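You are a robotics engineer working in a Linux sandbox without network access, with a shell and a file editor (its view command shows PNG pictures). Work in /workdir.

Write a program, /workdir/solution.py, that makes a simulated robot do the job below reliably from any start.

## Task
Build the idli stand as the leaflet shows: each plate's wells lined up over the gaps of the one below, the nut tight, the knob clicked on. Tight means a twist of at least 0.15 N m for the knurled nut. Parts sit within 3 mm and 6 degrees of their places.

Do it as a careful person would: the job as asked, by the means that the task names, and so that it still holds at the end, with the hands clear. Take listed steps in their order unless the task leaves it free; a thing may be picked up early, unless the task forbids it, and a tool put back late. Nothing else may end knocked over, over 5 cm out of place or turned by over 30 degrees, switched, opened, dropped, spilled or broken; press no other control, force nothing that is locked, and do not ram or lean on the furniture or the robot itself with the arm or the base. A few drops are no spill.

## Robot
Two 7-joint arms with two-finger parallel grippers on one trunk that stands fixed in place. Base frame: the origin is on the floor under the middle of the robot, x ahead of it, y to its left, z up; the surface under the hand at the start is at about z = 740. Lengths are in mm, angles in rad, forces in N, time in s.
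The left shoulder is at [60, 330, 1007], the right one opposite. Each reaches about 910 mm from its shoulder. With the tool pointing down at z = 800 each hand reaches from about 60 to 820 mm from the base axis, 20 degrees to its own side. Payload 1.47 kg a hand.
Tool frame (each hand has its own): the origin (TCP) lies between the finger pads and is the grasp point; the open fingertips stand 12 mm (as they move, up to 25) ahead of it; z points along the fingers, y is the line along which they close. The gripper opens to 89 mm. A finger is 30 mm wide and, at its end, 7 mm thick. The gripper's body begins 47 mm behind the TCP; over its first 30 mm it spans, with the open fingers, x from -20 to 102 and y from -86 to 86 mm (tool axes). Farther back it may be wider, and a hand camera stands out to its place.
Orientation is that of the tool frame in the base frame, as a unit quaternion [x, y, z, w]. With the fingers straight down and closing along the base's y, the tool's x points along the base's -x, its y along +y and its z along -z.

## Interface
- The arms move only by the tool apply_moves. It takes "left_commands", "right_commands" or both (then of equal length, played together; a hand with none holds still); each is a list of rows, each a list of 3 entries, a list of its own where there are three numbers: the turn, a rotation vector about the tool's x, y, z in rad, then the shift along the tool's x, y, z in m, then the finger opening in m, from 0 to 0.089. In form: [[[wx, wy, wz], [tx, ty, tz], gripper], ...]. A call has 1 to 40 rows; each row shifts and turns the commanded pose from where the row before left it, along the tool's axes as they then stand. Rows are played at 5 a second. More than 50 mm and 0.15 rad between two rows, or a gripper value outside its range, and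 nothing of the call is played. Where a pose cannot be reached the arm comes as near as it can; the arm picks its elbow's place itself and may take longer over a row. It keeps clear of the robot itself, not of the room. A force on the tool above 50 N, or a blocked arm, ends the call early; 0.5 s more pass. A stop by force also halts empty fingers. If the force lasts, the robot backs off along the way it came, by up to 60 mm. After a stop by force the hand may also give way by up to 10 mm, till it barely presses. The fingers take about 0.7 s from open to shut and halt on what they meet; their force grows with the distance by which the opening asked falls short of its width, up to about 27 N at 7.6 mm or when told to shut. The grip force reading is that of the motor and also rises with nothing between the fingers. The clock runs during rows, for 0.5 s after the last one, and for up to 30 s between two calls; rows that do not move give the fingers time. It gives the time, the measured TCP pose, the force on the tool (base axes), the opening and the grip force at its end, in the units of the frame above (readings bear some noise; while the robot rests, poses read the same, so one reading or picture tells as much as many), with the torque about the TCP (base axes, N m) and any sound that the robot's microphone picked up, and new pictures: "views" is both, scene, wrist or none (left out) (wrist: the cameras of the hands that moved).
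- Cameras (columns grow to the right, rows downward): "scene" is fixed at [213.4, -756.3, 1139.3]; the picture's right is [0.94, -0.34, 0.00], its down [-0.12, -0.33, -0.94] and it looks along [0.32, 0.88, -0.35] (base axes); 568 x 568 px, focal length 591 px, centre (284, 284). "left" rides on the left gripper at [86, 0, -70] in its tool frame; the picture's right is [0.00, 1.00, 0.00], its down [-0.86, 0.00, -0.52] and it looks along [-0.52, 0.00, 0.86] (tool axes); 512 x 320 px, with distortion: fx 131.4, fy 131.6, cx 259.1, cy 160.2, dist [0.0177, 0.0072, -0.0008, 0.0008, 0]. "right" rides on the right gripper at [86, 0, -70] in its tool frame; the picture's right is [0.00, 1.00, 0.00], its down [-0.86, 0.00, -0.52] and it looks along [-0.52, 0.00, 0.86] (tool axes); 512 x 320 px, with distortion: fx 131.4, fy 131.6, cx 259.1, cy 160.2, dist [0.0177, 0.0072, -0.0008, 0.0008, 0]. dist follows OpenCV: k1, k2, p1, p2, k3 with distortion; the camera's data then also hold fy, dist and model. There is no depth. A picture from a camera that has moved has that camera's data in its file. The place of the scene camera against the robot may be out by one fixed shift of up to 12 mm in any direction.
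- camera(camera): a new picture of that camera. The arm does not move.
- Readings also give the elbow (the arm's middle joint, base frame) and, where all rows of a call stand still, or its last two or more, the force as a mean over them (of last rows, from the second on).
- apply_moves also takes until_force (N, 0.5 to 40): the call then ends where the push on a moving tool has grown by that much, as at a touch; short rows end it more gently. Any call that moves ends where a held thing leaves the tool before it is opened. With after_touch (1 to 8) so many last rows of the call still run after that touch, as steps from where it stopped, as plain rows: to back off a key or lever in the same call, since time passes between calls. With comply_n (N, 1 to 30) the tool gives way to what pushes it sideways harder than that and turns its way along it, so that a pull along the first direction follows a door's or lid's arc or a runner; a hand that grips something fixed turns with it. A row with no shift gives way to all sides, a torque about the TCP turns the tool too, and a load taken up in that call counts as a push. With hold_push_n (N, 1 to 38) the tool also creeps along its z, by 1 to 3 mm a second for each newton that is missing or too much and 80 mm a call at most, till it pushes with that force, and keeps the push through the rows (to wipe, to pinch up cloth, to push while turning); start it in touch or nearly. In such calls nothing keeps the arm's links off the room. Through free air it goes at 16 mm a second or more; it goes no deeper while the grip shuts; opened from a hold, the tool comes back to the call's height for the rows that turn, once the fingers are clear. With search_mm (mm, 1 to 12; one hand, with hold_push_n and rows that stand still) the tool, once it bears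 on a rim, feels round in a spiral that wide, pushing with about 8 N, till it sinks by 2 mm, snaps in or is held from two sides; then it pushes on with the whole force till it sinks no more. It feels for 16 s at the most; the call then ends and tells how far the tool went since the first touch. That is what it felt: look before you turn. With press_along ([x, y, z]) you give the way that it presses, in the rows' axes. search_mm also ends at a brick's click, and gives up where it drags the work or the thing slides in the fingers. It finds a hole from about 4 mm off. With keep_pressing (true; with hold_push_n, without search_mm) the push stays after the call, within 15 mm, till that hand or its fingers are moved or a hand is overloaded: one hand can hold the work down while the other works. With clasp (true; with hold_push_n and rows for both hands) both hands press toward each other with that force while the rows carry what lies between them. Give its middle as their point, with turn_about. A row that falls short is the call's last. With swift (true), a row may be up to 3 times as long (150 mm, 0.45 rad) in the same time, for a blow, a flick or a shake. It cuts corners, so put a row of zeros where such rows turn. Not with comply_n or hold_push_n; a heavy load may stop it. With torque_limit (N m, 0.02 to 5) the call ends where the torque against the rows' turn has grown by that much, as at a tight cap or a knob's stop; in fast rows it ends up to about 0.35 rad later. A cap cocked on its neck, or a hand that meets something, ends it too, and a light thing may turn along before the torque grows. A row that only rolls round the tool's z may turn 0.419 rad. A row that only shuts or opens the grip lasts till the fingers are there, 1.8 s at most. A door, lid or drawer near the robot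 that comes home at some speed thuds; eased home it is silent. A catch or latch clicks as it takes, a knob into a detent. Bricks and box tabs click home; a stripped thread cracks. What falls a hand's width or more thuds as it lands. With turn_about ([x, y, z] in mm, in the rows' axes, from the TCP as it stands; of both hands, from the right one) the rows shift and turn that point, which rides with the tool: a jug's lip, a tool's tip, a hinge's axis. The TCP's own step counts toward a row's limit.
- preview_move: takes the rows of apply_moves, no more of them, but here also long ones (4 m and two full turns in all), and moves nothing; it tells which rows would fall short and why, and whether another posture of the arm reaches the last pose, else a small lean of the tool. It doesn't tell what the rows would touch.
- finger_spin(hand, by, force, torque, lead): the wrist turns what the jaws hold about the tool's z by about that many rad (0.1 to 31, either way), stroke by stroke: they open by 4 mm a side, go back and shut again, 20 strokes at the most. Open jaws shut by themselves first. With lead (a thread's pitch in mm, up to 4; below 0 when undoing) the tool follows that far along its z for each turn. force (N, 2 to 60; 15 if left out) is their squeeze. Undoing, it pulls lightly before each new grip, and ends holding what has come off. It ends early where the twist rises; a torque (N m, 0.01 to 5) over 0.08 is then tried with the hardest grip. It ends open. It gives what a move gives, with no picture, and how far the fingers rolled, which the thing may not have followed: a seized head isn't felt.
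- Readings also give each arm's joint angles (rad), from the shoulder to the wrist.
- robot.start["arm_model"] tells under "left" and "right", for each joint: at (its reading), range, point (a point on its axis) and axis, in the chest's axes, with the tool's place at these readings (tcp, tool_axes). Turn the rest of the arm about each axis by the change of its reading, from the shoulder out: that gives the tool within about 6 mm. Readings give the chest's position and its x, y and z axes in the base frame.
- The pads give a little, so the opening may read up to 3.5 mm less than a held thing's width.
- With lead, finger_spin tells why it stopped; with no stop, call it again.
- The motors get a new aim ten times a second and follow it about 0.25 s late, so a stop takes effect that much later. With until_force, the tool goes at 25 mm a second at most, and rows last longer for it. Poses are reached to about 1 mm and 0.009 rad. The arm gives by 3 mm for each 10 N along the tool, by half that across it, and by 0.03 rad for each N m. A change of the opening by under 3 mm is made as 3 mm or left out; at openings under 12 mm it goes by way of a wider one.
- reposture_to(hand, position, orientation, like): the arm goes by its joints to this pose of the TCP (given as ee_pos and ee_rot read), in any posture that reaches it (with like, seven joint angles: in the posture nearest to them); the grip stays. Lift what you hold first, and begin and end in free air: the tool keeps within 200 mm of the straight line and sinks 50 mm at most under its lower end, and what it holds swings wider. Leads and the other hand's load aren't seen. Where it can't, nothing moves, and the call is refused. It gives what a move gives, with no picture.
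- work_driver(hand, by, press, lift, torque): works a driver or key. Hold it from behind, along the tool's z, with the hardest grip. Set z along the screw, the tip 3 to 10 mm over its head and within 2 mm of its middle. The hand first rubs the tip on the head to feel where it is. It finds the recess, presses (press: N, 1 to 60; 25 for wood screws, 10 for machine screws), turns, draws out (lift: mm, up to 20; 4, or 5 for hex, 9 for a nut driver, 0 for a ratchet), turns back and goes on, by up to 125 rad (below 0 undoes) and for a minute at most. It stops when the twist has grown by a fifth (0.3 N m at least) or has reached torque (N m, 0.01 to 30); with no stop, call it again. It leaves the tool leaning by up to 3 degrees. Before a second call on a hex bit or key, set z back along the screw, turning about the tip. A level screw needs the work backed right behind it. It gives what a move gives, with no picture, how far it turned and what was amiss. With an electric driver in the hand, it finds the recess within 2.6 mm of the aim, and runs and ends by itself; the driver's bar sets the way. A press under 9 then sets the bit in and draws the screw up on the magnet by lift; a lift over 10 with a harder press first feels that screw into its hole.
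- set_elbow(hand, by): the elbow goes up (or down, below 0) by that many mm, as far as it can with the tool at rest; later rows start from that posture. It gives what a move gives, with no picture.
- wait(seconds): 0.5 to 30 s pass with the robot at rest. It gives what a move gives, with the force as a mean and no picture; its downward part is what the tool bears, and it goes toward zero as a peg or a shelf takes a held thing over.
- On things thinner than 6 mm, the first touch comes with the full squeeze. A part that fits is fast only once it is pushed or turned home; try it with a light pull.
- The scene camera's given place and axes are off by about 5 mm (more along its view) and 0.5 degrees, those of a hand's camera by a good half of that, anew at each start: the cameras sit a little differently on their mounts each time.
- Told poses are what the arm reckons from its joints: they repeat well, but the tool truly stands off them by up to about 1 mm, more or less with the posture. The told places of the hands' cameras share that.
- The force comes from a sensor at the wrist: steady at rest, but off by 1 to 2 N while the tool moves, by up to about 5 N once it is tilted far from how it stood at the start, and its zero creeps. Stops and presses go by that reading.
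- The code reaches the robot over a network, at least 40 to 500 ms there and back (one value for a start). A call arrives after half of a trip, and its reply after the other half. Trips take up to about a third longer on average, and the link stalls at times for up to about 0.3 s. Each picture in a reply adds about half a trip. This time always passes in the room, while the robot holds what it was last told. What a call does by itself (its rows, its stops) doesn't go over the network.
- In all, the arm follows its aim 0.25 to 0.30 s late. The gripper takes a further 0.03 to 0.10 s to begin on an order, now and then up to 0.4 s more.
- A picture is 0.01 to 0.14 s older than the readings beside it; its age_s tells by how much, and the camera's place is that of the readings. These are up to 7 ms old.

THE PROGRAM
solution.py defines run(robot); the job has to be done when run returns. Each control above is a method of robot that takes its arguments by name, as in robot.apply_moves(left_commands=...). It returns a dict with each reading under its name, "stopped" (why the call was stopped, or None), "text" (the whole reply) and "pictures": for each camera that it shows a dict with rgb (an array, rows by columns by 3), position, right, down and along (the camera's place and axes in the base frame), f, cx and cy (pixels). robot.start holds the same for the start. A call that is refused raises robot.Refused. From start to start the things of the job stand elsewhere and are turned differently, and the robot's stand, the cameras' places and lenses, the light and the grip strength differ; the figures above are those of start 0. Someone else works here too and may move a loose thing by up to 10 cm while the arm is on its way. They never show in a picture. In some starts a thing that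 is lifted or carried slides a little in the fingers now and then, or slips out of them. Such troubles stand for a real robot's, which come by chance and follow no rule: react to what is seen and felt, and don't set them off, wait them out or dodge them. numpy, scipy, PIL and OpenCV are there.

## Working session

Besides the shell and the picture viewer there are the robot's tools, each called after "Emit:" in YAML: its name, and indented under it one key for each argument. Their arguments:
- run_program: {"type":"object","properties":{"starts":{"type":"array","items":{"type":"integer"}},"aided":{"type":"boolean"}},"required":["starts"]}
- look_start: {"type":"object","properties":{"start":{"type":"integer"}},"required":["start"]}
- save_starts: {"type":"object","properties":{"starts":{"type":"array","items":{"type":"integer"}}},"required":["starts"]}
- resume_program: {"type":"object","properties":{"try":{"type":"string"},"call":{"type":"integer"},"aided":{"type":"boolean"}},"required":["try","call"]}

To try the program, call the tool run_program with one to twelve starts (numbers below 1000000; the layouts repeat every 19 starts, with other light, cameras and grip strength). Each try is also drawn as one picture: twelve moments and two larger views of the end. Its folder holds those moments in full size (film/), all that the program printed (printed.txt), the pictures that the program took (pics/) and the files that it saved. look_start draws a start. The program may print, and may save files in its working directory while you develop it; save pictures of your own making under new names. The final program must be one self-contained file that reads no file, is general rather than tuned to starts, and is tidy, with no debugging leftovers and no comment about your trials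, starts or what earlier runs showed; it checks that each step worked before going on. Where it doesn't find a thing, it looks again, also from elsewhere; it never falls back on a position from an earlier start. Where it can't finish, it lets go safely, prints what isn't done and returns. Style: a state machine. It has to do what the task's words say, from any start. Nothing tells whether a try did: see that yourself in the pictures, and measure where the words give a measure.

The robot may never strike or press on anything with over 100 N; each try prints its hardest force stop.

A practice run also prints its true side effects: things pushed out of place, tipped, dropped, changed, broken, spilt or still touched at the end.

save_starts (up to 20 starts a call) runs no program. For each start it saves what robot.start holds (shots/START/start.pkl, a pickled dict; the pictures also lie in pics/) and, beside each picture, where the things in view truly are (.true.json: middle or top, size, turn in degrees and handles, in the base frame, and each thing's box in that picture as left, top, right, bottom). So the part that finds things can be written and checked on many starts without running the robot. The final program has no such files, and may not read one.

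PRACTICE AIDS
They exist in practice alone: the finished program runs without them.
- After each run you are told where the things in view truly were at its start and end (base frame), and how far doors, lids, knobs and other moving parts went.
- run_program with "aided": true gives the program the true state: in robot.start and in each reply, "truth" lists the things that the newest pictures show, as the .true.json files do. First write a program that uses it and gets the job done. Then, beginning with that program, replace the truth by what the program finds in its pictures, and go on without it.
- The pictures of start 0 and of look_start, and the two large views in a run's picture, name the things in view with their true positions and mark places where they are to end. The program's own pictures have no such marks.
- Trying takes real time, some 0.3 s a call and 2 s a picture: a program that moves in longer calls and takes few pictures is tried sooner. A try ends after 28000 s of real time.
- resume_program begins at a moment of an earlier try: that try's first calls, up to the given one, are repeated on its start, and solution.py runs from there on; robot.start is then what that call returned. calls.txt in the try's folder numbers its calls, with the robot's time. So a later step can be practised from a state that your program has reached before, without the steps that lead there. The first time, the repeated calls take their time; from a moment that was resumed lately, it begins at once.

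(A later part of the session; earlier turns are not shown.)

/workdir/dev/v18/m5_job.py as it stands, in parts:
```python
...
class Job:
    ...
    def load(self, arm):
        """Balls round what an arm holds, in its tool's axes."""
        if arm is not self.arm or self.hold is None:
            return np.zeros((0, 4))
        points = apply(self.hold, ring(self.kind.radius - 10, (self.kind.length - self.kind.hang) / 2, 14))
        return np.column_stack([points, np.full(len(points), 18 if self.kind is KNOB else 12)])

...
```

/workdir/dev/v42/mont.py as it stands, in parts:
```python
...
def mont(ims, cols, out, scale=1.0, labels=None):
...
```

Emit:
run_program:
  starts: [209,210,211,212,213,214,215,216,217,218,219,220]
  aided: false

```text
start 209: the program ran to its end; ended at 1321 s after 557 calls; force stops 0; side effects: none; picture: runs/043_start209/film.png
truly, at the start (base frame, mm): idli stand foot middle [568.0, 110.0, 832.0], turned -73.0 degrees; idli plate middle [443.0, 461.0, 759.0], turned 100.0 degrees; brass spacer middle [636.0, 512.0, 755.0], turned 145.0 degrees; idli plate middle [443.0, 289.0, 759.0], turned 165.0 degrees; brass spacer middle [585.0, 250.0, 759.0], turned 90.0 degrees; idli plate middle [597.0, 375.0, 759.0], turned 130.0 degrees; brass spacer middle [645.0, 250.0, 759.0], turned 90.0 degrees; idli plate middle [443.0, -69.0, 759.0], turned -170.0 degrees; brass spacer middle [585.0, -30.0, 759.0], turned 90.0 degrees; idli plate middle [443.0, -241.0, 759.0], turned 115.0 degrees; brass spacer middle [565.0, -286.0, 755.0], turned -50.0 degrees; drip hood middle [597.0, -155.0, 759.0], turned 90.0 degrees; knurled nut middle [645.0, -30.0, 755.0], turned 90.0 degrees; black lifting knob middle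 [645.0, -280.0, 764.0], turned 90.0 degrees; hood board middle [520.0, -155.0, 749.0], turned -90.0 degrees; plate board middle [520.0, 375.0, 749.0], turned -90.0 degrees
truly, at the end (base frame, mm): idli stand foot middle [567.0, 111.0, 832.0], turned -76.0 degrees; idli plate middle [567.0, 111.0, 838.0], turned 99.0 degrees; idli plate middle [567.0, 111.0, 767.0], turned 162.0 degrees; idli plate middle [567.0, 111.0, 815.0], turned 160.0 degrees; idli plate middle [568.0, 111.0, 791.0], turned -139.0 degrees; idli plate middle [567.0, 111.0, 862.0], turned 159.0 degrees; drip hood middle [567.0, 111.0, 886.0], turned 91.0 degrees; knurled nut middle [567.0, 111.0, 902.0], turned -18.0 degrees; black lifting knob middle [567.0, 111.0, 928.0], turned 90.0 degrees; plate board middle [520.0, 375.0, 749.0], turned -90.0 degrees; folded orange t-shirt middle [535.0, -695.0, 771.0], turned -89.0 degrees; folded white t-shirt middle [545.0, -691.0, 750.0], turned -91.0 degrees
The idli stand is built.

start 210: the program ran to its end; ended at 1522 s after 524 calls; force stops 0; side effects: none; picture: runs/043_start210/film.png
truly, at the start (base frame, mm): idli stand foot middle [482.0, 54.0, 832.0], turned -116.0 degrees; idli plate middle [393.0, 411.0, 759.0], turned 100.0 degrees; brass spacer middle [500.0, 459.0, 755.0], turned 169.0 degrees; idli plate middle [393.0, 239.0, 759.0], turned 165.0 degrees; brass spacer middle [535.0, 200.0, 759.0], turned 90.0 degrees; idli plate middle [547.0, 325.0, 759.0], turned 130.0 degrees; brass spacer middle [595.0, 200.0, 759.0], turned 90.0 degrees; idli plate middle [376.0, -124.0, 759.0], turned -170.0 degrees; brass spacer middle [517.0, -84.0, 759.0], turned 90.0 degrees; idli plate middle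 [377.0, -296.0, 759.0], turned 115.0 degrees; brass spacer middle [519.0, -334.0, 759.0], turned 90.0 degrees; drip hood middle [530.0, -209.0, 759.0], turned 90.0 degrees; knurled nut middle [577.0, -83.0, 755.0], turned 90.0 degrees; black lifting knob middle [579.0, -333.0, 764.0], turned 90.0 degrees; plate board middle [470.0, 325.0, 749.0], turned -90.0 degrees; hood board middle [453.0, -209.0, 749.0], turned -90.0 degrees
truly, at the end (base frame, mm): idli stand foot middle [481.0, 56.0, 832.0], turned -117.0 degrees; idli plate middle [481.0, 56.0, 839.0], turned 88.0 degrees; idli plate middle [482.0, 57.0, 767.0], turned 149.0 degrees; idli plate middle [481.0, 57.0, 815.0], turned 147.0 degrees; idli plate middle [481.0, 57.0, 791.0], turned -152.0 degrees; idli plate middle [481.0, 56.0, 862.0], turned 28.0 degrees; drip hood middle [482.0, 56.0, 886.0], turned 97.0 degrees; knurled nut middle [481.0, 56.0, 902.0], turned 12.0 degrees; black lifting knob middle [481.0, 56.0, 928.0], turned 90.0 degrees; plate board middle [470.0, 325.0, 749.0], turned -90.0 degrees; folded orange t-shirt middle [485.0, -744.0, 771.0], turned -89.0 degrees; folded white t-shirt middle [495.0, -740.0, 750.0], turned -91.0 degrees; red napkin middle [627.0, 627.0, 755.0], its own corners [[659.0, 660.0, 741.0], [709.0, 610.0, 741.0], [672.0, 549.0, 741.0], [536.0, 702.0, 741.0]], 32% lying open; hood board middle [453.0, -209.0, 749.0], turned -90.0 degrees
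approach: the plate is not where it was seen
The idli stand is built.

start 211: the program ran to its end; ended at 1183 s after 486 calls; force stops 0; side effects: none; picture: runs/043_start211/film.png
truly, at the start (base frame, mm): idli stand foot middle [589.0, 219.0, 832.0], turned -81.0 degrees; idli plate middle [493.0, 561.0, 759.0], turned 100.0 degrees; brass spacer middle [714.0, 605.0, 755.0], turned -167.0 degrees; idli plate middle [493.0, 389.0, 759.0], turned 165.0 degrees; brass spacer middle [658.0, 346.0, 755.0], turned 154.0 degrees; idli plate middle [647.0, 475.0, 759.0], turned 130.0 degrees; brass spacer middle [695.0, 350.0, 759.0], turned 90.0 degrees; idli plate middle [493.0, 31.0, 759.0], turned -170.0 degrees; brass spacer middle [635.0, 70.0, 759.0], turned 90.0 degrees; idli plate middle [493.0, -141.0, 759.0], turned 115.0 degrees; brass spacer middle [660.0, -163.0, 755.0], turned 66.0 degrees; drip hood middle [647.0, -55.0, 759.0], turned 90.0 degrees; knurled nut middle [695.0, 70.0, 755.0], turned 90.0 degrees; black lifting knob middle [718.0, -178.0, 764.0], turned -13.0 degrees; hood board middle [570.0, -55.0, 749.0], turned -90.0 degrees; plate board middle [570.0, 475.0, 749.0], turned -90.0 degrees
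truly, at the end (base frame, mm): idli stand foot middle [589.0, 220.0, 832.0], turned -82.0 degrees; idli plate middle [589.0, 221.0, 839.0], turned 14.0 degrees; idli plate middle [588.0, 220.0, 791.0], turned 133.0 degrees; idli plate middle [589.0, 221.0, 815.0], turned 74.0 degrees; idli plate middle [589.0, 221.0, 767.0], turned -166.0 degrees; idli plate middle [589.0, 220.0, 863.0], turned -167.0 degrees; drip hood middle [589.0, 220.0, 886.0], turned 94.0 degrees; knurled nut middle [589.0, 220.0, 902.0], turned 14.0 degrees; black lifting knob middle [589.0, 220.0, 928.0], turned -12.0 degrees; plate board middle [570.0, 475.0, 749.0], turned -90.0 degrees; folded orange t-shirt middle [585.0, -595.0, 771.0], turned -89.0 degrees; folded white t-shirt middle [595.0, -591.0, 750.0], turned -91.0 degrees
grasp: the fingers missed the hood
The idli stand is built.

start 212: the program ran to its end; ended at 1851 s after 789 calls; force stops 0; side effects: none; picture: runs/043_start212/film.png
truly, at the start (base frame, mm): idli stand foot middle [633.0, 64.0, 832.0], turned 90.0 degrees; idli plate middle [543.0, 411.0, 759.0], turned 100.0 degrees; brass spacer middle [714.0, 465.0, 755.0], turned -105.0 degrees; idli plate middle [543.0, 239.0, 759.0], turned 165.0 degrees; brass spacer middle [690.0, 184.0, 757.0], turned 35.0 degrees; idli plate middle [697.0, 325.0, 759.0], turned 130.0 degrees; brass spacer middle [745.0, 200.0, 759.0], turned 90.0 degrees; idli plate middle [542.0, -124.0, 759.0], turned -170.0 degrees; brass spacer middle [881.0, -223.0, 746.0], turned -89.0 degrees; idli plate middle [543.0, -296.0, 759.0], turned 115.0 degrees; brass spacer middle [683.0, -317.0, 755.0], turned -149.0 degrees; drip hood middle [697.0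, -210.0, 759.0], turned 90.0 degrees; knurled nut middle [744.0, -85.0, 755.0], turned 90.0 degrees; black lifting knob middle [745.0, -335.0, 764.0], turned 90.0 degrees; plate board middle [620.0, 325.0, 749.0], turned -90.0 degrees; hood board middle [620.0, -210.0, 749.0], turned -90.0 degrees
truly, at the end (base frame, mm): idli stand foot middle [634.0, 64.0, 832.0], turned 84.0 degrees; idli plate middle [634.0, 64.0, 815.0], turned 36.0 degrees; idli plate middle [634.0, 64.0, 767.0], turned 159.0 degrees; idli plate middle [634.0, 63.0, 838.0], turned 96.0 degrees; idli plate middle [634.0, 64.0, 791.0], turned -143.0 degrees; idli plate middle [633.0, 64.0, 862.0], turned 156.0 degrees; drip hood middle [634.0, 64.0, 886.0], turned 74.0 degrees; knurled nut middle [634.0, 64.0, 902.0], turned -39.0 degrees; black lifting knob middle [634.0, 64.0, 928.0], turned 0.0 degrees; plate board middle [620.0, 325.0, 749.0], turned -90.0 degrees
grasp: the plate has left the fingers
grasp: the plate has left the fingers
carry: the knob has left the fingers
The idli stand is built.

start 213: the program ran to its end; ended at 1500 s after 568 calls; force stops 0; side effects: none; picture: runs/043_start213/film.png
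truly, at the start (base frame, mm): idli stand foot middle [571.0, 112.0, 832.0], turned -103.0 degrees; idli plate middle [493.0, 461.0, 759.0], turned 100.0 degrees; brass spacer middle [672.0, 535.0, 755.0], turned 15.0 degrees; idli plate middle [493.0, 289.0, 759.0], turned 165.0 degrees; brass spacer middle [635.0, 250.0, 759.0], turned 90.0 degrees; idli plate middle [647.0, 375.0, 759.0], turned 130.0 degrees; brass spacer middle [695.0, 250.0, 759.0], turned 90.0 degrees; idli plate middle [486.0, -71.0, 759.0], turned -171.0 degrees; brass spacer middle [628.0, -35.0, 759.0], turned 89.0 degrees; idli plate middle [482.0, -243.0, 759.0], turned 114.0 degrees; brass spacer middle [748.0, -198.0, 746.0], turned 180.0 degrees; drip hood middle [638.0, -160.0, 759.0], turned 89.0 degrees; knurled nut middle [805.0, -170.0, 746.0], turned -10.0 degrees; black lifting knob middle [675.0, -268.0, 764.0], turned 43.0 degrees; folded orange t-shirt middle [585.0, -695.0, 771.0], turned -89.0 degrees; folded white t-shirt middle [595.0, -691.0, 750.0], turned -91.0 degrees
truly, at the end (base frame, mm): idli stand foot middle [569.0, 111.0, 832.0], turned -105.0 degrees; idli plate middle [569.0, 110.0, 838.0], turned 11.0 degrees; idli plate middle [569.0, 111.0, 791.0], turned 131.0 degrees; idli plate middle [569.0, 111.0, 815.0], turned 71.0 degrees; idli plate middle [569.0, 111.0, 767.0], turned -167.0 degrees; idli plate middle [569.0, 110.0, 862.0], turned 71.0 degrees; drip hood middle [570.0, 110.0, 886.0], turned 80.0 degrees; knurled nut middle [569.0, 111.0, 902.0], turned -73.0 degrees; black lifting knob middle [569.0, 111.0, 928.0], turned 43.0 degrees; plate board middle [570.0, 375.0, 749.0], turned -90.0 degrees; folded orange t-shirt middle [585.0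, -695.0, 771.0], turned -89.0 degrees; folded white t-shirt middle [595.0, -691.0, 750.0], turned -91.0 degrees
approach: the plate is not where it was seen
The idli stand is built.

start 214: the program ran to its end; ended at 4766 s after 1207 calls; force stops 0; side effects: none; picture: runs/043_start214/film.png
truly, at the start (base frame, mm): idli stand foot middle [433.0, 101.0, 832.0], turned -86.0 degrees; idli plate middle [355.0, 547.0, 756.0], turned 40.0 degrees; brass spacer middle [501.0, 537.0, 755.0], turned 1.0 degrees; idli plate middle [343.0, 289.0, 759.0], turned 165.0 degrees; brass spacer middle [492.0, 334.0, 755.0], turned 105.0 degrees; idli plate middle [604.0, 441.0, 756.0], turned -88.0 degrees; brass spacer middle [477.0, 237.0, 758.0], turned 111.0 degrees; idli plate middle [343.0, -69.0, 759.0], turned -170.0 degrees; brass spacer middle [485.0, -30.0, 759.0], turned 90.0 degrees; idli plate middle [343.0, -241.0, 759.0], turned 115.0 degrees; brass spacer middle [596.0, -218.0, 746.0], turned 75.0 degrees; drip hood middle [497.0, -155.0, 759.0], turned 90.0 degrees; knurled nut middle [560.0, -27.0, 755.0], turned -143.0 degrees; black lifting knob middle [545.0, -280.0, 764.0], turned 90.0 degrees; plate board middle [420.0, 375.0, 749.0], turned -90.0 degrees; hood board middle [420.0, -155.0, 749.0], turned -90.0 degrees
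truly, at the end (base frame, mm): idli stand foot middle [428.0, 95.0, 832.0], turned -163.0 degrees; idli plate middle [429.0, 96.0, 815.0], turned 13.0 degrees; idli plate middle [428.0, 96.0, 791.0], turned 74.0 degrees; idli plate middle [428.0, 96.0, 839.0], turned -45.0 degrees; idli plate middle [428.0, 96.0, 767.0], turned 134.0 degrees; idli plate middle [428.0, 96.0, 863.0], turned 15.0 degrees; drip hood middle [428.0, 96.0, 887.0], turned 25.0 degrees; knurled nut middle [428.0, 95.0, 904.0], turned 171.0 degrees; black lifting knob middle [545.0, -280.0, 764.0], turned 90.0 degrees; plate board middle [420.0, 375.0, 749.0], turned -90.0 degrees; folded orange t-shirt middle [435.0, -695.0, 771.0], turned -89.0 degrees; folded white t-shirt middle [445.0, -691.0, 750.0], turned -91.0 degrees; red napkin middle [578.0, 676.0, 755.0], its own corners [[609.0, 710.0, 741.0], [659.0, 660.0, 741.0], [622.0, 598.0, 741.0], [486.0, 752.0, 741.0]], 32% lying open; hood board middle [420.0, -155.0, 749.0], turned -90.0 degrees
grasp: the fingers missed the nut
tighten: the right arm fell short
tighten: the right arm fell short
screw: the nut does not come down
tighten: the right arm fell short
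tighten: the right arm fell short
screw: the nut does not come down
screw: the nut does not come down
screw: the nut does not come down
screw: the nut does not come down
tighten: the right arm fell short
tighten: the right arm fell short
tighten: the right arm fell short
Not done: tightening the nut, knob (step 13)

start 215: the program ran to its end; ended at 1252 s after 510 calls; force stops 0; side effects: none; picture: runs/043_start215/film.png
truly, at the start (base frame, mm): idli stand foot middle [542.0, 146.0, 832.0], turned 87.0 degrees; idli plate middle [404.0, 566.0, 758.0], turned 9.0 degrees; brass spacer middle [573.0, 585.0, 755.0], turned 9.0 degrees; idli plate middle [443.0, 339.0, 759.0], turned 165.0 degrees; brass spacer middle [608.0, 293.0, 755.0], turned -41.0 degrees; idli plate middle [597.0, 425.0, 759.0], turned 130.0 degrees; brass spacer middle [645.0, 300.0, 759.0], turned 90.0 degrees; idli plate middle [437.0, -17.0, 759.0], turned -171.0 degrees; brass spacer middle [638.0, 32.0, 755.0], turned 44.0 degrees; idli plate middle [434.0, -189.0, 759.0], turned 114.0 degrees; brass spacer middle [575.0, -230.0, 759.0], turned 89.0 degrees; drip hood middle [589.0, -106.0, 759.0], turned 89.0 degrees; knurled nut middle [705.0, -140.0, 746.0], turned -15.0 degrees; black lifting knob middle [685.0, -236.0, 755.0], turned 102.0 degrees; hood board middle [512.0, -104.0, 749.0], turned -91.0 degrees; plate board middle [520.0, 425.0, 749.0], turned -90.0 degrees
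truly, at the end (base frame, mm): idli stand foot middle [541.0, 146.0, 832.0], turned 85.0 degrees; idli plate middle [541.0, 146.0, 863.0], turned -46.0 degrees; idli plate middle [541.0, 146.0, 791.0], turned 133.0 degrees; idli plate middle [540.0, 146.0, 839.0], turned 134.0 degrees; idli plate middle [541.0, 147.0, 767.0], turned -167.0 degrees; idli plate middle [540.0, 146.0, 815.0], turned 74.0 degrees; drip hood middle [541.0, 146.0, 887.0], turned 97.0 degrees; knurled nut middle [541.0, 146.0, 903.0], turned -28.0 degrees; black lifting knob middle [541.0, 146.0, 928.0], turned 102.0 degrees; plate board middle [520.0, 425.0, 749.0], turned -90.0 degrees; folded orange t-shirt middle [535.0, -644.0, 771.0], turned -89.0 degrees; folded white t-shirt middle [545.0, -640.0, 750.0], turned -91.0 degrees
The idli stand is built.

start 216: the program ran to its end; ended at 1337 s after 503 calls; force stops 0; side effects: none; picture: runs/043_start216/film.png
truly, at the start (base frame, mm): idli stand foot middle [524.0, 162.0, 832.0], turned -92.0 degrees; idli plate middle [443.0, 511.0, 759.0], turned 100.0 degrees; brass spacer middle [633.0, 577.0, 755.0], turned -11.0 degrees; idli plate middle [443.0, 339.0, 759.0], turned 165.0 degrees; brass spacer middle [585.0, 300.0, 759.0], turned 90.0 degrees; idli plate middle [597.0, 425.0, 759.0], turned 130.0 degrees; brass spacer middle [645.0, 300.0, 759.0], turned 90.0 degrees; idli plate middle [443.0, -19.0, 759.0], turned -170.0 degrees; brass spacer middle [585.0, 20.0, 759.0], turned 90.0 degrees; idli plate middle [443.0, -191.0, 759.0], turned 115.0 degrees; brass spacer middle [585.0, -230.0, 759.0], turned 90.0 degrees; drip hood middle [597.0, -105.0, 759.0], turned 90.0 degrees;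 knurled nut middle [645.0, 20.0, 755.0], turned 90.0 degrees; black lifting knob middle [692.0, -218.0, 755.0], turned 122.0 degrees; plate board middle [520.0, 425.0, 749.0], turned -90.0 degrees; hood board middle [520.0, -105.0, 749.0], turned -90.0 degrees
truly, at the end (base frame, mm): idli stand foot middle [525.0, 160.0, 832.0], turned -96.0 degrees; idli plate middle [526.0, 160.0, 838.0], turned 129.0 degrees; idli plate middle [525.0, 160.0, 791.0], turned 130.0 degrees; idli plate middle [525.0, 160.0, 815.0], turned 69.0 degrees; idli plate middle [525.0, 160.0, 767.0], turned -168.0 degrees; idli plate middle [525.0, 159.0, 862.0], turned 70.0 degrees; drip hood middle [525.0, 160.0, 886.0], turned 91.0 degrees; knurled nut middle [525.0, 160.0, 902.0], turned -21.0 degrees; black lifting knob middle [525.0, 160.0, 928.0], turned 121.0 degrees; plate board middle [520.0, 425.0, 749.0], turned -90.0 degrees; folded orange t-shirt middle [535.0, -645.0, 771.0], turned -89.0 degrees; folded white t-shirt middle [545.0, -641.0, 750.0], turned -91.0 degrees
approach: the spacer is not where it was seen
The idli stand is built.

start 217: the program ran to its end; ended at 1307 s after 498 calls; force stops 0; side effects: none; picture: runs/043_start217/film.png
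truly, at the start (base frame, mm): idli stand foot middle [599.0, 114.0, 832.0], turned -94.0 degrees; idli plate middle [446.0, 481.0, 759.0], turned -104.0 degrees; brass spacer middle [667.0, 537.0, 755.0], turned -131.0 degrees; idli plate middle [493.0, 289.0, 759.0], turned 165.0 degrees; brass spacer middle [635.0, 250.0, 759.0], turned 90.0 degrees; idli plate middle [647.0, 375.0, 759.0], turned 130.0 degrees; brass spacer middle [695.0, 250.0, 759.0], turned 90.0 degrees; idli plate middle [493.0, -69.0, 759.0], turned -170.0 degrees; brass spacer middle [635.0, -30.0, 759.0], turned 90.0 degrees; idli plate middle [493.0, -241.0, 759.0], turned 115.0 degrees; brass spacer middle [651.0, -278.0, 758.0], turned 36.0 degrees; drip hood middle [647.0, -155.0, 759.0], turned 90.0 degrees; knurled nut middle [691.0, -18.0, 755.0], turned 121.0 degrees; black lifting knob middle [803.0, -283.0, 755.0], turned 176.0 degrees; hood board middle [570.0, -155.0, 749.0], turned -90.0 degrees; plate board middle [570.0, 375.0, 749.0], turned -90.0 degrees
truly, at the end (base frame, mm): idli stand foot middle [601.0, 115.0, 832.0], turned -95.0 degrees; idli plate middle [602.0, 116.0, 862.0], turned 176.0 degrees; idli plate middle [602.0, 116.0, 815.0], turned 177.0 degrees; idli plate middle [601.0, 116.0, 767.0], turned 178.0 degrees; idli plate middle [602.0, 116.0, 791.0], turned 117.0 degrees; drip hood middle [601.0, 116.0, 886.0], turned 82.0 degrees; knurled nut middle [601.0, 115.0, 902.0], turned 21.0 degrees; plate board middle [570.0, 375.0, 749.0], turned -90.0 degrees; folded orange t-shirt middle [585.0, -694.0, 771.0], turned -89.0 degrees; folded white t-shirt middle [595.0, -690.0, 750.0], turned -91.0 degrees
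The idli stand is built.

start 218: the program ran to its end; ended at 1564 s after 631 calls; force stops 0; side effects: none; picture: runs/043_start218/film.png
truly, at the start (base frame, mm): idli stand foot middle [440.0, 66.0, 832.0], turned -9.0 degrees; idli plate middle [393.0, 411.0, 759.0], turned 100.0 degrees; brass spacer middle [620.0, 496.0, 751.0], turned -15.0 degrees; idli plate middle [393.0, 239.0, 759.0], turned 165.0 degrees; brass spacer middle [548.0, 192.0, 758.0], turned -150.0 degrees; idli plate middle [547.0, 325.0, 759.0], turned 130.0 degrees; brass spacer middle [595.0, 200.0, 759.0], turned 90.0 degrees; idli plate middle [391.0, -114.0, 759.0], turned -172.0 degrees; brass spacer middle [534.0, -80.0, 759.0], turned 88.0 degrees; idli plate middle [386.0, -286.0, 759.0], turned 113.0 degrees; brass spacer middle [526.0, -330.0, 759.0], turned 88.0 degrees; drip hood middle [542.0, -205.0, 759.0], turned 88.0 degrees; knurled nut middle [743.0, -261.0, 746.0], turned -148.0 degrees; black lifting knob middle [600.0, -335.0, 764.0], turned 106.0 degrees; hood board middle [465.0, -203.0, 749.0], turned -92.0 degrees; plate board middle [470.0, 325.0, 749.0], turned -90.0 degrees
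truly, at the end (base frame, mm): idli stand foot middle [442.0, 68.0, 832.0], turned -16.0 degrees; idli plate middle [441.0, 68.0, 839.0], turned 82.0 degrees; idli plate middle [442.0, 68.0, 767.0], turned 143.0 degrees; idli plate middle [442.0, 68.0, 815.0], turned 142.0 degrees; idli plate middle [442.0, 69.0, 791.0], turned -158.0 degrees; idli plate middle [442.0, 68.0, 863.0], turned 142.0 degrees; drip hood middle [442.0, 68.0, 887.0], turned 77.0 degrees; knurled nut middle [442.0, 68.0, 903.0], turned -160.0 degrees; black lifting knob middle [442.0, 68.0, 928.0], turned 106.0 degrees; plate board middle [470.0, 325.0, 749.0], turned -90.0 degrees; folded orange t-shirt middle [485.0, -744.0, 771.0], turned -89.0 degrees; folded white t-shirt middle [495.0, -740.0, 750.0], turned -91.0 degrees; red napkin middle [627.0, 627.0, 755.0], its own corners [[659.0, 660.0, 741.0], [709.0, 610.0, 741.0], [672.0, 549.0, 741.0], [536.0, 702.0, 741.0]], 32% lying open; hood board middle [465.0, -203.0, 749.0], turned -92.0 degrees
seat: the spacer has left the fingers
grasp: the spacer has left the fingers
grasp: the plate has left the fingers
The idli stand is built.

start 219: the program ran to its end; ended at 1603 s after 636 calls; force stops 0; side effects: none; picture: runs/043_start219/film.png
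truly, at the start (base frame, mm): idli stand foot middle [661.0, 5.0, 832.0], turned -10.0 degrees; idli plate middle [500.0, 374.0, 759.0], turned 174.0 degrees; brass spacer middle [627.0, 408.0, 755.0], turned -118.0 degrees; idli plate middle [543.0, 189.0, 759.0], turned 165.0 degrees; brass spacer middle [685.0, 150.0, 759.0], turned 90.0 degrees; idli plate middle [697.0, 275.0, 759.0], turned 130.0 degrees; brass spacer middle [761.0, 146.0, 757.0], turned 94.0 degrees; idli plate middle [543.0, -169.0, 759.0], turned -170.0 degrees; brass spacer middle [685.0, -130.0, 759.0], turned 90.0 degrees; idli plate middle [543.0, -341.0, 759.0], turned 115.0 degrees; brass spacer middle [685.0, -380.0, 759.0], turned 90.0 degrees; drip hood middle [697.0, -255.0, 759.0], turned 90.0 degrees; knurled nut middle [849.0, -344.0, 746.0], turned -110.0 degrees; black lifting knob middle [737.0, -373.0, 764.0], turned 42.0 degrees; hood board middle [620.0, -255.0, 749.0], turned -90.0 degrees
truly, at the end (base frame, mm): idli stand foot middle [659.0, -23.0, 832.0], turned -21.0 degrees; idli plate middle [659.0, -23.0, 815.0], turned 151.0 degrees; idli plate middle [659.0, -22.0, 767.0], turned 152.0 degrees; idli plate middle [659.0, -22.0, 838.0], turned 90.0 degrees; idli plate middle [659.0, -23.0, 791.0], turned -148.0 degrees; idli plate middle [658.0, -23.0, 862.0], turned 148.0 degrees; drip hood middle [658.0, -23.0, 886.0], turned 82.0 degrees; knurled nut middle [659.0, -23.0, 902.0], turned 170.0 degrees; black lifting knob middle [659.0, -23.0, 928.0], turned 42.0 degrees; plate board middle [620.0, 275.0, 749.0], turned -90.0 degrees; hood board middle [620.0, -255.0, 749.0], turned -90.0 degrees
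carry: the spacer has left the fingers
choose: no spacer is in sight and in reach
The idli stand is built.

start 220: the program ran to its end; ended at 1381 s after 591 calls; force stops 0; side effects: none; picture: runs/043_start220/film.png
truly, at the start (base frame, mm): idli stand foot middle [615.0, 106.0, 832.0], turned -99.0 degrees; idli plate middle [543.0, 461.0, 759.0], turned 100.0 degrees; brass spacer middle [730.0, 509.0, 755.0], turned 94.0 degrees; idli plate middle [543.0, 289.0, 759.0], turned 165.0 degrees; brass spacer middle [685.0, 250.0, 759.0], turned 90.0 degrees; idli plate middle [697.0, 375.0, 759.0], turned 130.0 degrees; brass spacer middle [745.0, 250.0, 759.0], turned 90.0 degrees; idli plate middle [537.0, -71.0, 759.0], turned -173.0 degrees; brass spacer middle [882.0, -191.0, 746.0], turned 142.0 degrees; idli plate middle [528.0, -243.0, 759.0], turned 112.0 degrees; brass spacer middle [795.0, -275.0, 746.0], turned 115.0 degrees; drip hood middle [687.0, -166.0, 759.0], turned 87.0 degrees; knurled nut middle [741.0, -43.0, 755.0], turned 87.0 degrees; black lifting knob middle [728.0, -293.0, 764.0], turned 87.0 degrees; folded orange t-shirt middle [635.0, -695.0, 771.0], turned -89.0 degrees; plate board middle [620.0, 375.0, 749.0], turned -90.0 degrees
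truly, at the end (base frame, mm): idli stand foot middle [616.0, 106.0, 832.0], turned -101.0 degrees; idli plate middle [616.0, 106.0, 839.0], turned 118.0 degrees; idli plate middle [616.0, 107.0, 791.0], turned 119.0 degrees; idli plate middle [616.0, 107.0, 815.0], turned 58.0 degrees; idli plate middle [616.0, 107.0, 767.0], turned 179.0 degrees; idli plate middle [616.0, 106.0, 863.0], turned 178.0 degrees; drip hood middle [616.0, 106.0, 887.0], turned 82.0 degrees; knurled nut middle [616.0, 106.0, 902.0], turned 24.0 degrees; black lifting knob middle [616.0, 106.0, 928.0], turned 87.0 degrees; plate board middle [620.0, 375.0, 749.0], turned -90.0 degrees; folded orange t-shirt middle [635.0, -695.0, 771.0], turned -89.0 degrees; folded white t-shirt middle [645.0, -691.0, 750.0], turned -91.0 degrees
The idli stand is built.
```

```bash
cd /workdir/runs/043_start214; ls; ls pics | wc -l; grep -n -i "finger_spin" calls.txt | head -60; wc calls.txt; ls -la --time-style=full-iso ../043_start*/film.png
```

```text
calls.txt
film
film.png
pics
printed.txt
solution.py
592
504:504 1130.8 s finger_spin
505:505 1191.5 s finger_spin
506:506 1222.5 s finger_spin
561:561 1381.4 s finger_spin
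562:562 1418.7 s finger_spin
625:625 1592.2 s finger_spin
626:626 1650.5 s finger_spin
627:627 1714.6 s finger_spin
628:628 1789.5 s finger_spin
629:629 1850.5 s finger_spin
694:694 2020.5 s finger_spin
695:695 2086.3 s finger_spin
696:696 2146.7 s finger_spin
697:697 2181.5 s finger_spin
753:753 2324.9 s finger_spin
754:754 2388.6 s finger_spin
755:755 2449.1 s finger_spin
817:817 2601.4 s finger_spin
818:818 2660.0 s finger_spin
819:819 2719.3 s finger_spin
820:820 2777.1 s finger_spin
821:821 2836.8 s finger_spin
885:885 3004.3 s finger_spin
886:886 3063.1 s finger_spin
887:887 3123.8 s finger_spin
888:888 3183.6 s finger_spin
889:889 3246.6 s finger_spin
944:944 3396.1 s finger_spin
945:945 3458.4 s finger_spin
946:946 3521.5 s finger_spin
947:947 3580.3 s finger_spin
948:948 3639.5 s finger_spin
1008:1008 3797.4 s finger_spin
1009:1009 3858.7 s finger_spin
1010:1010 3919.0 s finger_spin
1011:1011 3978.7 s finger_spin
1012:1012 4046.0 s finger_spin
1078:1078 4221.3 s finger_spin
1079:1079 4283.7 s finger_spin
1080:1080 4343.5 s finger_spin
1081:1081 4368.2 s finger_spin
1137:1137 4516.4 s finger_spin
1138:1138 4575.8 s finger_spin
1139:1139 4601.7 s finger_spin
1200:1200 4754.7 s finger_spin
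 1207  4828 30145 calls.txt
-rw-r--r-- 1 agent agent 1182834 1970-01-01 00:00:00.000000000 +0000 ../043_start209/film.png
-rw-r--r-- 1 agent agent 1221020 1970-01-01 00:00:00.000000000 +0000 ../043_start210/film.png
-rw-r--r-- 1 agent agent 1154854 1970-01-01 00:00:00.000000000 +0000 ../043_start211/film.png
-rw-r--r-- 1 agent agent 1107491 1970-01-01 00:00:00.000000000 +0000 ../043_start212/film.png
-rw-r--r-- 1 agent agent 1157810 1970-01-01 00:00:00.000000000 +0000 ../043_start213/film.png
-rw-r--r-- 1 agent agent 1214277 1970-01-01 00:00:00.000000000 +0000 ../043_start214/film.png
-rw-r--r-- 1 agent agent 1089468 1970-01-01 00:00:00.000000000 +0000 ../043_start215/film.png
-rw-r--r-- 1 agent agent 1012612 1970-01-01 00:00:00.000000000 +0000 ../043_start216/film.png
-rw-r--r-- 1 agent agent 1127230 1970-01-01 00:00:00.000000000 +0000 ../043_start217/film.png
-rw-r--r-- 1 agent agent 1206887 1970-01-01 00:00:00.000000000 +0000 ../043_start218/film.png
-rw-r--r-- 1 agent agent 1239131 1970-01-01 00:00:00.000000000 +0000 ../043_start219/film.png
-rw-r--r-- 1 agent agent 1117982 1970-01-01 00:00:00.000000000 +0000 ../043_start220/film.png
```

View /workdir/runs/043_start214/film.png

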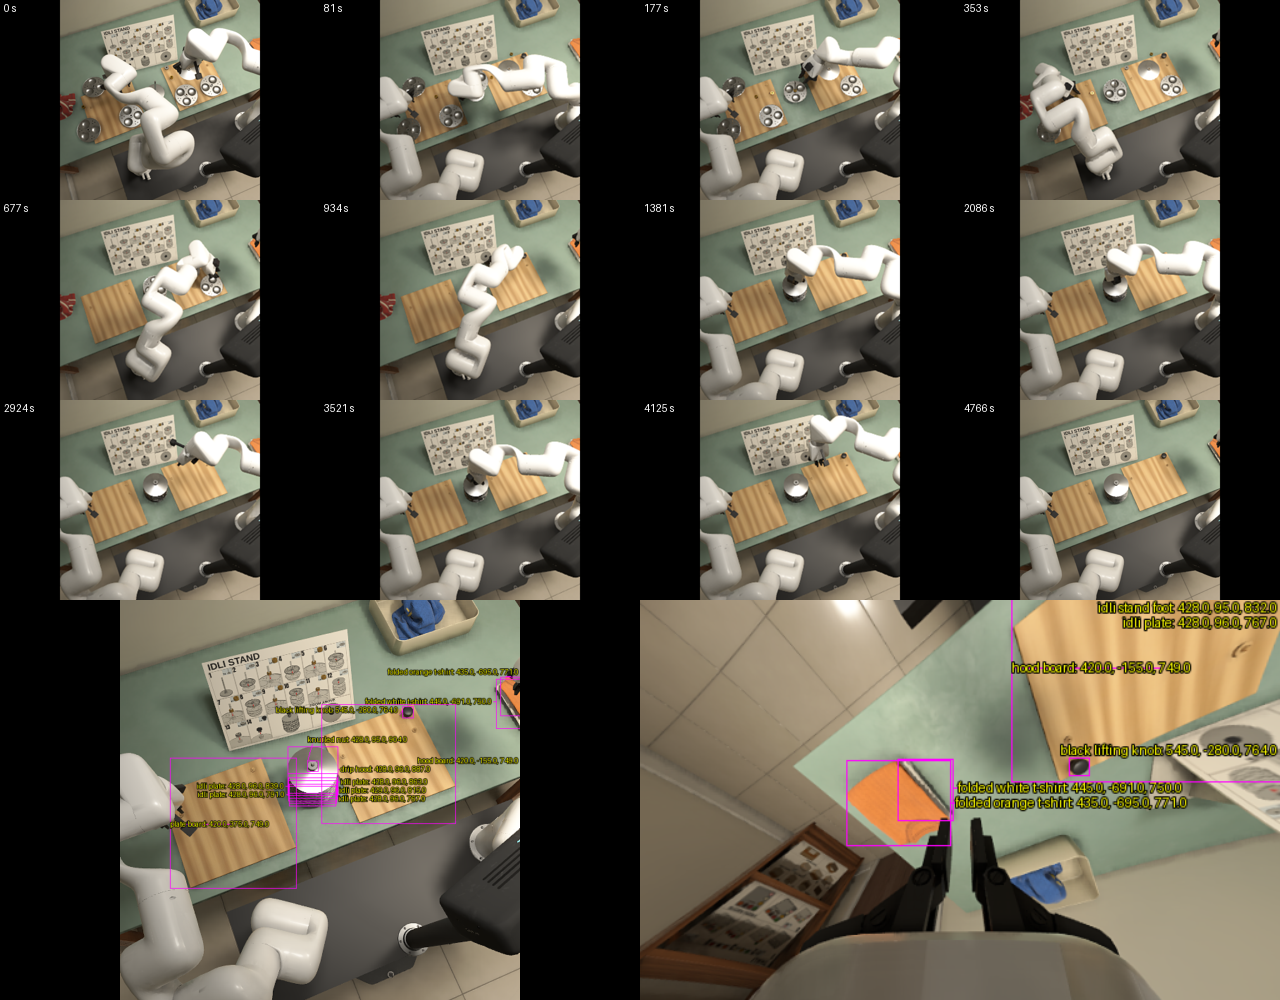

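View /workdir/runs/043_start217/film.png

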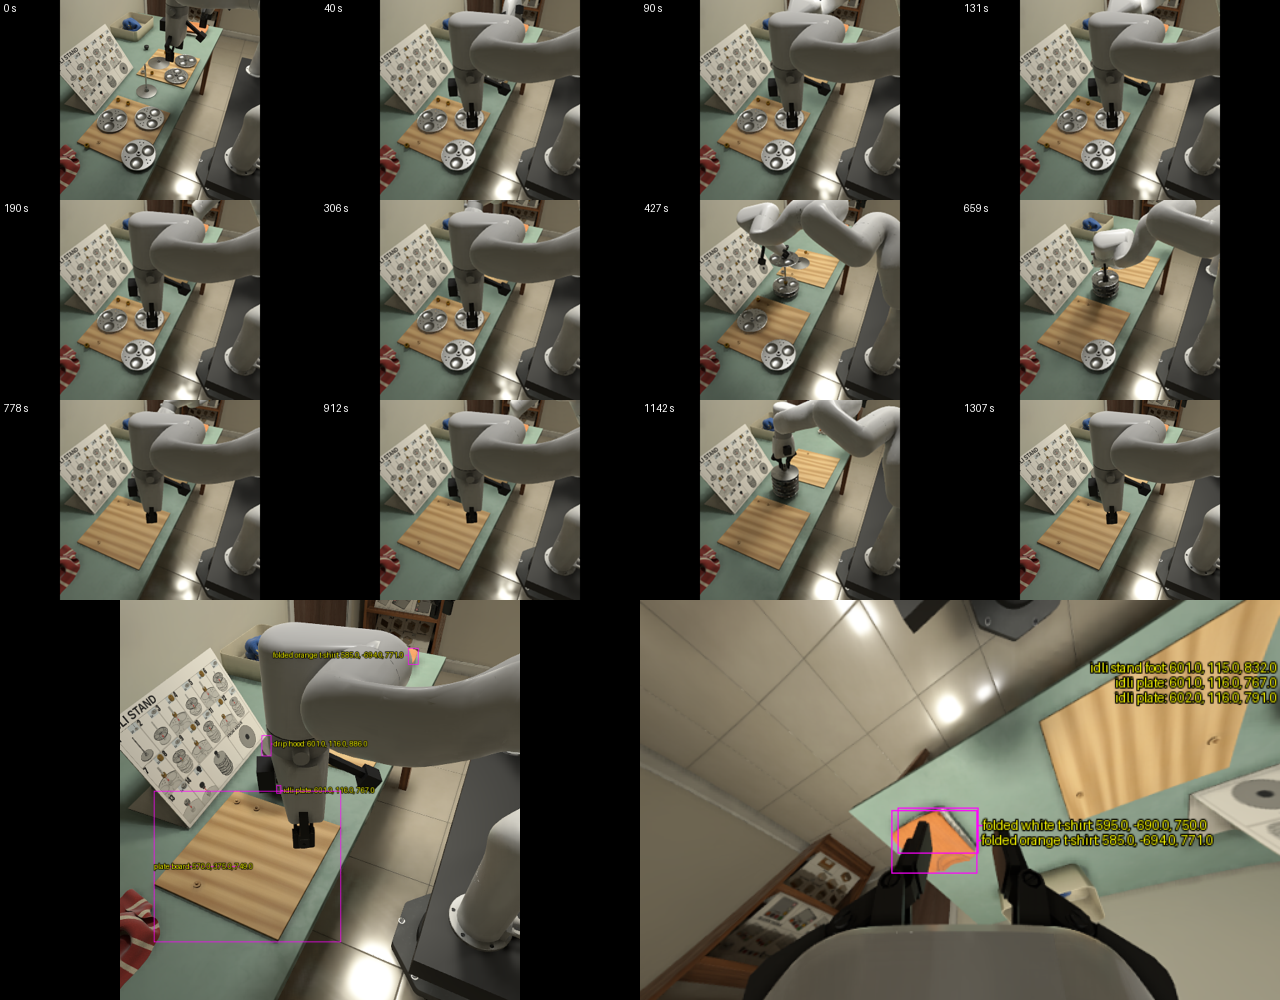

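```bash
cd /workdir/runs/043_start214; sed -n 440,566p calls.txt | awk '{printf "%s:%s:%s ", $1,$2,substr($4,1,7)}'; echo; ls pics | grep png | sed -n 150,200p | tr '\n' ' '; echo; ls ../043_start217/pics | grep png | tail -4; cat ../../dev/mont.py; cat ../../dev/resume.py; cat pics/$(ls pics | grep json | sed -n 170p)
```

```text
440:965.4:repostu 441:967.0:repostu 442:968.2:apply_m 443:969.7:apply_m 444:971.0:apply_m 445:972.6:repostu 446:974.2:repostu 447:976.5:repostu 448:978.0:repostu 449:980.0:apply_m 450:981.1:repostu 451:982.4:apply_m 452:984.0:repostu 453:985.3:apply_m 454:986.8:repostu 455:988.0:apply_m 456:989.2:repostu 457:990.5:apply_m 458:992.0:apply_m 459:993.2:apply_m 460:994.9:repostu 461:996.6:repostu 462:998.3:repostu 463:999.5:apply_m 464:1004.6:apply_m 465:1005.8:apply_m 466:1007.6:repostu 467:1009.4:repostu 468:1012.2:apply_m 469:1014.1:apply_m 470:1018.4:apply_m 471:1020.5:apply_m 472:1022.4:apply_m 473:1023.6:apply_m 474:1025.2:apply_m 475:1026.9:apply_m 476:1030.5:apply_m 477:1031.8:apply_m 478:1034.1:apply_m 479:1035.4:apply_m 480:1037.0:apply_m 481:1038.5:apply_m 482:1039.9:apply_m 483:1043.0:apply_m 484:1044.4:apply_m 485:1045.7:apply_m 486:1047.1:apply_m 487:1048.5:apply_m 488:1053.0:apply_m 489:1054.6:apply_m 490:1057.9:apply_m 491:1059.1:apply_m 492:1061.4:apply_m 493:1063.0:apply_m 494:1064.2:apply_m 495:1065.9:repostu 496:1067.5:repostu 497:1069.1:repostu 498:1070.4:apply_m 499:1072.3:apply_m 500:1073.8:apply_m 501:1075.2:apply_m 502:1076.7:apply_m 503:1078.7:apply_m 504:1130.8:finger_ 505:1191.5:finger_ 506:1222.5:finger_ 507:1224.3:apply_m 508:1225.5:apply_m 509:1227.5:apply_m 510:1229.0:apply_m 511:1230.9:repostu 512:1232.9:repostu 513:1234.8:repostu 514:1237.5:repostu 515:1239.5:apply_m 516:1241.6:repostu 517:1243.6:apply_m 518:1245.4:repostu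 519:1246.6:apply_m 520:1248.2:repostu 521:1249.5:apply_m 522:1251.0:apply_m 523:1252.2:apply_m 524:1253.8:repostu 525:1255.0:apply_m 526:1256.6:apply_m 527:1257.8:apply_m 528:1259.4:repostu 529:1261.0:repostu 530:1262.3:apply_m 531:1263.8:apply_m 532:1265.4:apply_m 533:1267.0:repostu 534:1268.7:repostu 535:1270.1:repostu 536:1272.4:repostu 537:1274.4:apply_m 538:1275.7:repostu 539:1277.0:apply_m 540:1278.5:repostu 541:1279.7:apply_m 542:1281.2:repostu 543:1282.5:apply_m 544:1283.7:repostu 545:1284.9:apply_m 546:1286.4:apply_m 547:1287.8:apply_m 548:1289.5:repostu 549:1291.2:repostu 550:1292.9:repostu 551:1294.1:apply_m 552:1298.1:apply_m 553:1299.7:apply_m 554:1301.0:repostu 555:1302.7:apply_m 556:1304.5:apply_m 557:1306.1:apply_m 558:1307.5:apply_m 559:1308.9:apply_m 560:1311.0:apply_m 561:1381.4:finger_ 562:1418.7:finger_ 563:1421.3:apply_m 564:1422.5:apply_m 565:1424.0:apply_m 566:1425.4:apply_m 
377_left.png 379_left.png 392_right.png 393_right.png 394_right.png 407_left.png 409_left.png 410_left.png 415_left.png 417_left.png 418_left.png 438_left.png 442_left.png 443_left.png 444_left.png 449_left.png 451_left.png 452_left.png 461_left.png 463_left.png 468_left.png 469_left.png 470_left.png 480_left.png 482_left.png 484_left.png 487_left.png 491_left.png 496_left.png 503_right.png 505_right.png 508_right.png 510_right.png 512_right.png 518_right.png 523_right.png 524_right.png 525_right.png 530_right.png 532_right.png 533_right.png 548_right.png 554_right.png 555_right.png 573_left.png 575_left.png 577_left.png 579_left.png 583_left.png 589_left.png 596_right.png 
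506_right.png
509_right.png
510_right.png
556_right.png
import sys, pickle, numpy as np, cv2
def mont(ims, cols, out, scale=1.0, labels=None):
    ims=[cv2.resize(i,None,fx=scale,fy=scale,interpolation=cv2.INTER_CUBIC) if scale!=1 else i.copy() for i in ims]
    h=max(i.shape[0] for i in ims); w=max(i.shape[1] for i in ims)
    rows=-(-len(ims)//cols)
    W=np.zeros((rows*h,cols*w,3),np.uint8)
    for k,i in enumerate(ims):
        if i.ndim==2: i=np.dstack([i]*3)
        i=np.ascontiguousarray(i)
        if labels: cv2.putText(i,str(labels[k]),(3,14),0,0.45,(255,255,0),1,cv2.LINE_AA)
        W[k//cols*h:k//cols*h+i.shape[0],k%cols*w:k%cols*w+i.shape[1]]=i
    cv2.imwrite(out,W[...,::-1])
# resume.py run start call [start call ...] : builds solution.py to go on from the last state change at or before that call
import sys,glob,pickle,base64,os
run,*a=map(int,sys.argv[1:]); R=[]
for st,c in zip(a[::2],a[1::2]):
    L=pickle.load(open(glob.glob(f'/workdir/runs/{run:03d}_start{st}/log.pkl')[0],'rb'))
    e=[e for e in L if e['call']<=c and 'snap' in e][-1]
    R.append((e['snap'][0],base64.b64encode(e['snap'][1]).decode(),e['call'],list(e['left_ee_pos'])+list(e['right_ee_pos'])+[e['clock']]))
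    print(st,'resume at call',e['call'],e['snap'][0],'t',e['clock'])
os.system('./build.sh dev'); open('../solution.py','a').write('\nRESUMES=%r\n'%(R,))
{"position": [466.3, -105.0, 861.9], "right": [-0.8655, 0.501, 0.001], "down": [0.1859, 0.3193, 0.9293], "along": [0.4652, 0.8044, -0.3695], "f": 131.4, "cx": 259.1, "cy": 160.2, "fy": 131.6, "dist": [0.0177, 0.0072, -0.0008, 0.0008, 0], "model": "radial", "age_s": 0.019}
```

```bash
cd /workdir/dev; cp ../solution.py final_043.py; python3 - <<'E'
import sys; sys.path.insert(0,'.')
import cv2, json
from mont import mont
d='/workdir/runs/043_start214/pics/'
import os
fs=sorted(f for f in os.listdir(d) if f.endswith('png'))
print(len(fs)); 
for f in fs:
    n=int(f.split('_')[0])
    if 430<n<620: print(f,json.load(open(d+f[:-3]+'json'))['position'],end='; ')
E
```

```text
296
438_left.png [289.8, 62.7, 957.3]; 442_left.png [373.5, -145.0, 871.5]; 443_left.png [393.1, -222.2, 871.8]; 444_left.png [384.6, -183.1, 824.6]; 449_left.png [385.1, -183.2, 849.5]; 451_left.png [323.5, -85.4, 992.2]; 452_left.png [323.9, 72.6, 992.4]; 461_left.png [323.4, 73.0, 921.8]; 463_left.png [287.8, 63.9, 969.7]; 468_left.png [466.3, -105.0, 861.9]; 469_left.png [535.8, -145.8, 862.0]; 470_left.png [502.1, -126.3, 813.3]; 480_left.png [487.4, 253.6, 1119.1]; 482_left.png [513.1, 430.0, 1124.5]; 484_left.png [364.5, 351.0, 1129.8]; 487_left.png [311.9, 188.3, 1069.7]; 491_left.png [409.3, 250.2, 1070.3]; 496_left.png [522.0, 225.9, 1070.1]; 503_right.png [485.0, -105.1, 1120.3]; 505_right.png [501.7, -275.2, 1125.3]; 508_right.png [353.4, -201.4, 1130.0]; 510_right.png [312.7, 16.1, 1070.3]; 512_right.png [410.2, -46.0, 1070.4]; 518_right.png [522.4, -21.4, 1071.0]; 523_right.png [473.9, -182.5, 864.7]; 524_right.png [550.9, -202.5, 864.2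]; 525_right.png [514.4, -191.4, 813.6]; 530_right.png [514.1, -190.9, 838.3]; 532_right.png [458.0, -142.4, 991.1]; 533_right.png [403.7, -10.3, 992.0]; 548_right.png [394.5, -44.4, 985.9]; 554_right.png [400.0, 158.7, 1076.8]; 555_right.png [466.3, 174.0, 1026.6]; 573_left.png [487.9, 254.7, 1119.6]; 575_left.png [513.7, 430.0, 1124.1]; 577_left.png [364.4, 351.4, 1129.1]; 579_left.png [311.0, 188.9, 1069.7]; 583_left.png [407.4, 250.0, 1069.5]; 589_left.png [519.7, 226.1, 1070.0]; 596_right.png [484.8, -105.1, 1119.5]; 598_right.png [501.6, -275.9, 1124.8]; 600_right.png [352.9, -202.8, 1129.4]; 602_right.png [310.6, 16.5, 1070.1]; 604_right.png [407.2, -46.0, 1070.8]; 610_right.png [519.6, -21.0, 1070.5]; 614_right.png [398.7, 157.4, 1077.6]; 615_right.png [464.8, 173.3, 1026.4]; 
```

```bash
cd /workdir/dev; python3 - <<'E'
import sys; sys.path.insert(0,'.')
import cv2, json, os, numpy as np
from mont import mont
d='/workdir/runs/043_start214/pics/'
fs=sorted((f for f in os.listdir(d) if f.endswith('png')),key=lambda f:int(f.split('_')[0]))
ims=[];lab=[]
for f in fs:
    n=int(f.split('_')[0]); j=json.load(open(d+f[:-3]+'json'))
    if n>=533 and (j['position'][2]<1040):
        p=np.array([428,95,905.])-j['position']; x=j['cx']+j['f']*(p@j['right'])/(p@j['along']); y=j['cy']+j['f']*(p@j['down'])/(p@j['along'])
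        im=cv2.imread(d+f)[...,::-1]; ims.append(cv2.getRectSubPix(np.ascontiguousarray(im),(80,64),(x,y))); lab.append(f[:-4])
ims=ims[:14];lab=lab[:14]
d='/workdir/runs/043_start217/pics/'
fs=sorted((f for f in os.listdir(d) if f.endswith('png')),key=lambda f:int(f.split('_')[0]))
f=fs[-1]; j=json.load(open(d+f[:-3]+'json')); p=np.array([601,115,915.])-j['position']; x=j['cx']+j['f']*(p@j['right'])/(p@j['along']); y=j['cy']+j['f']*(p@j['down'])/(p@j['along'])
ims.append(cv2.getRectSubPix(np.ascontiguousarray(cv2.imread(d+f)[...,::-1]),(80,64),(x,y))); lab.append('217 '+f[:-4])
mont(ims,5,'/workdir/dev/o_nut214.png',3.5,lab)
E
```

```text
(no output)
```

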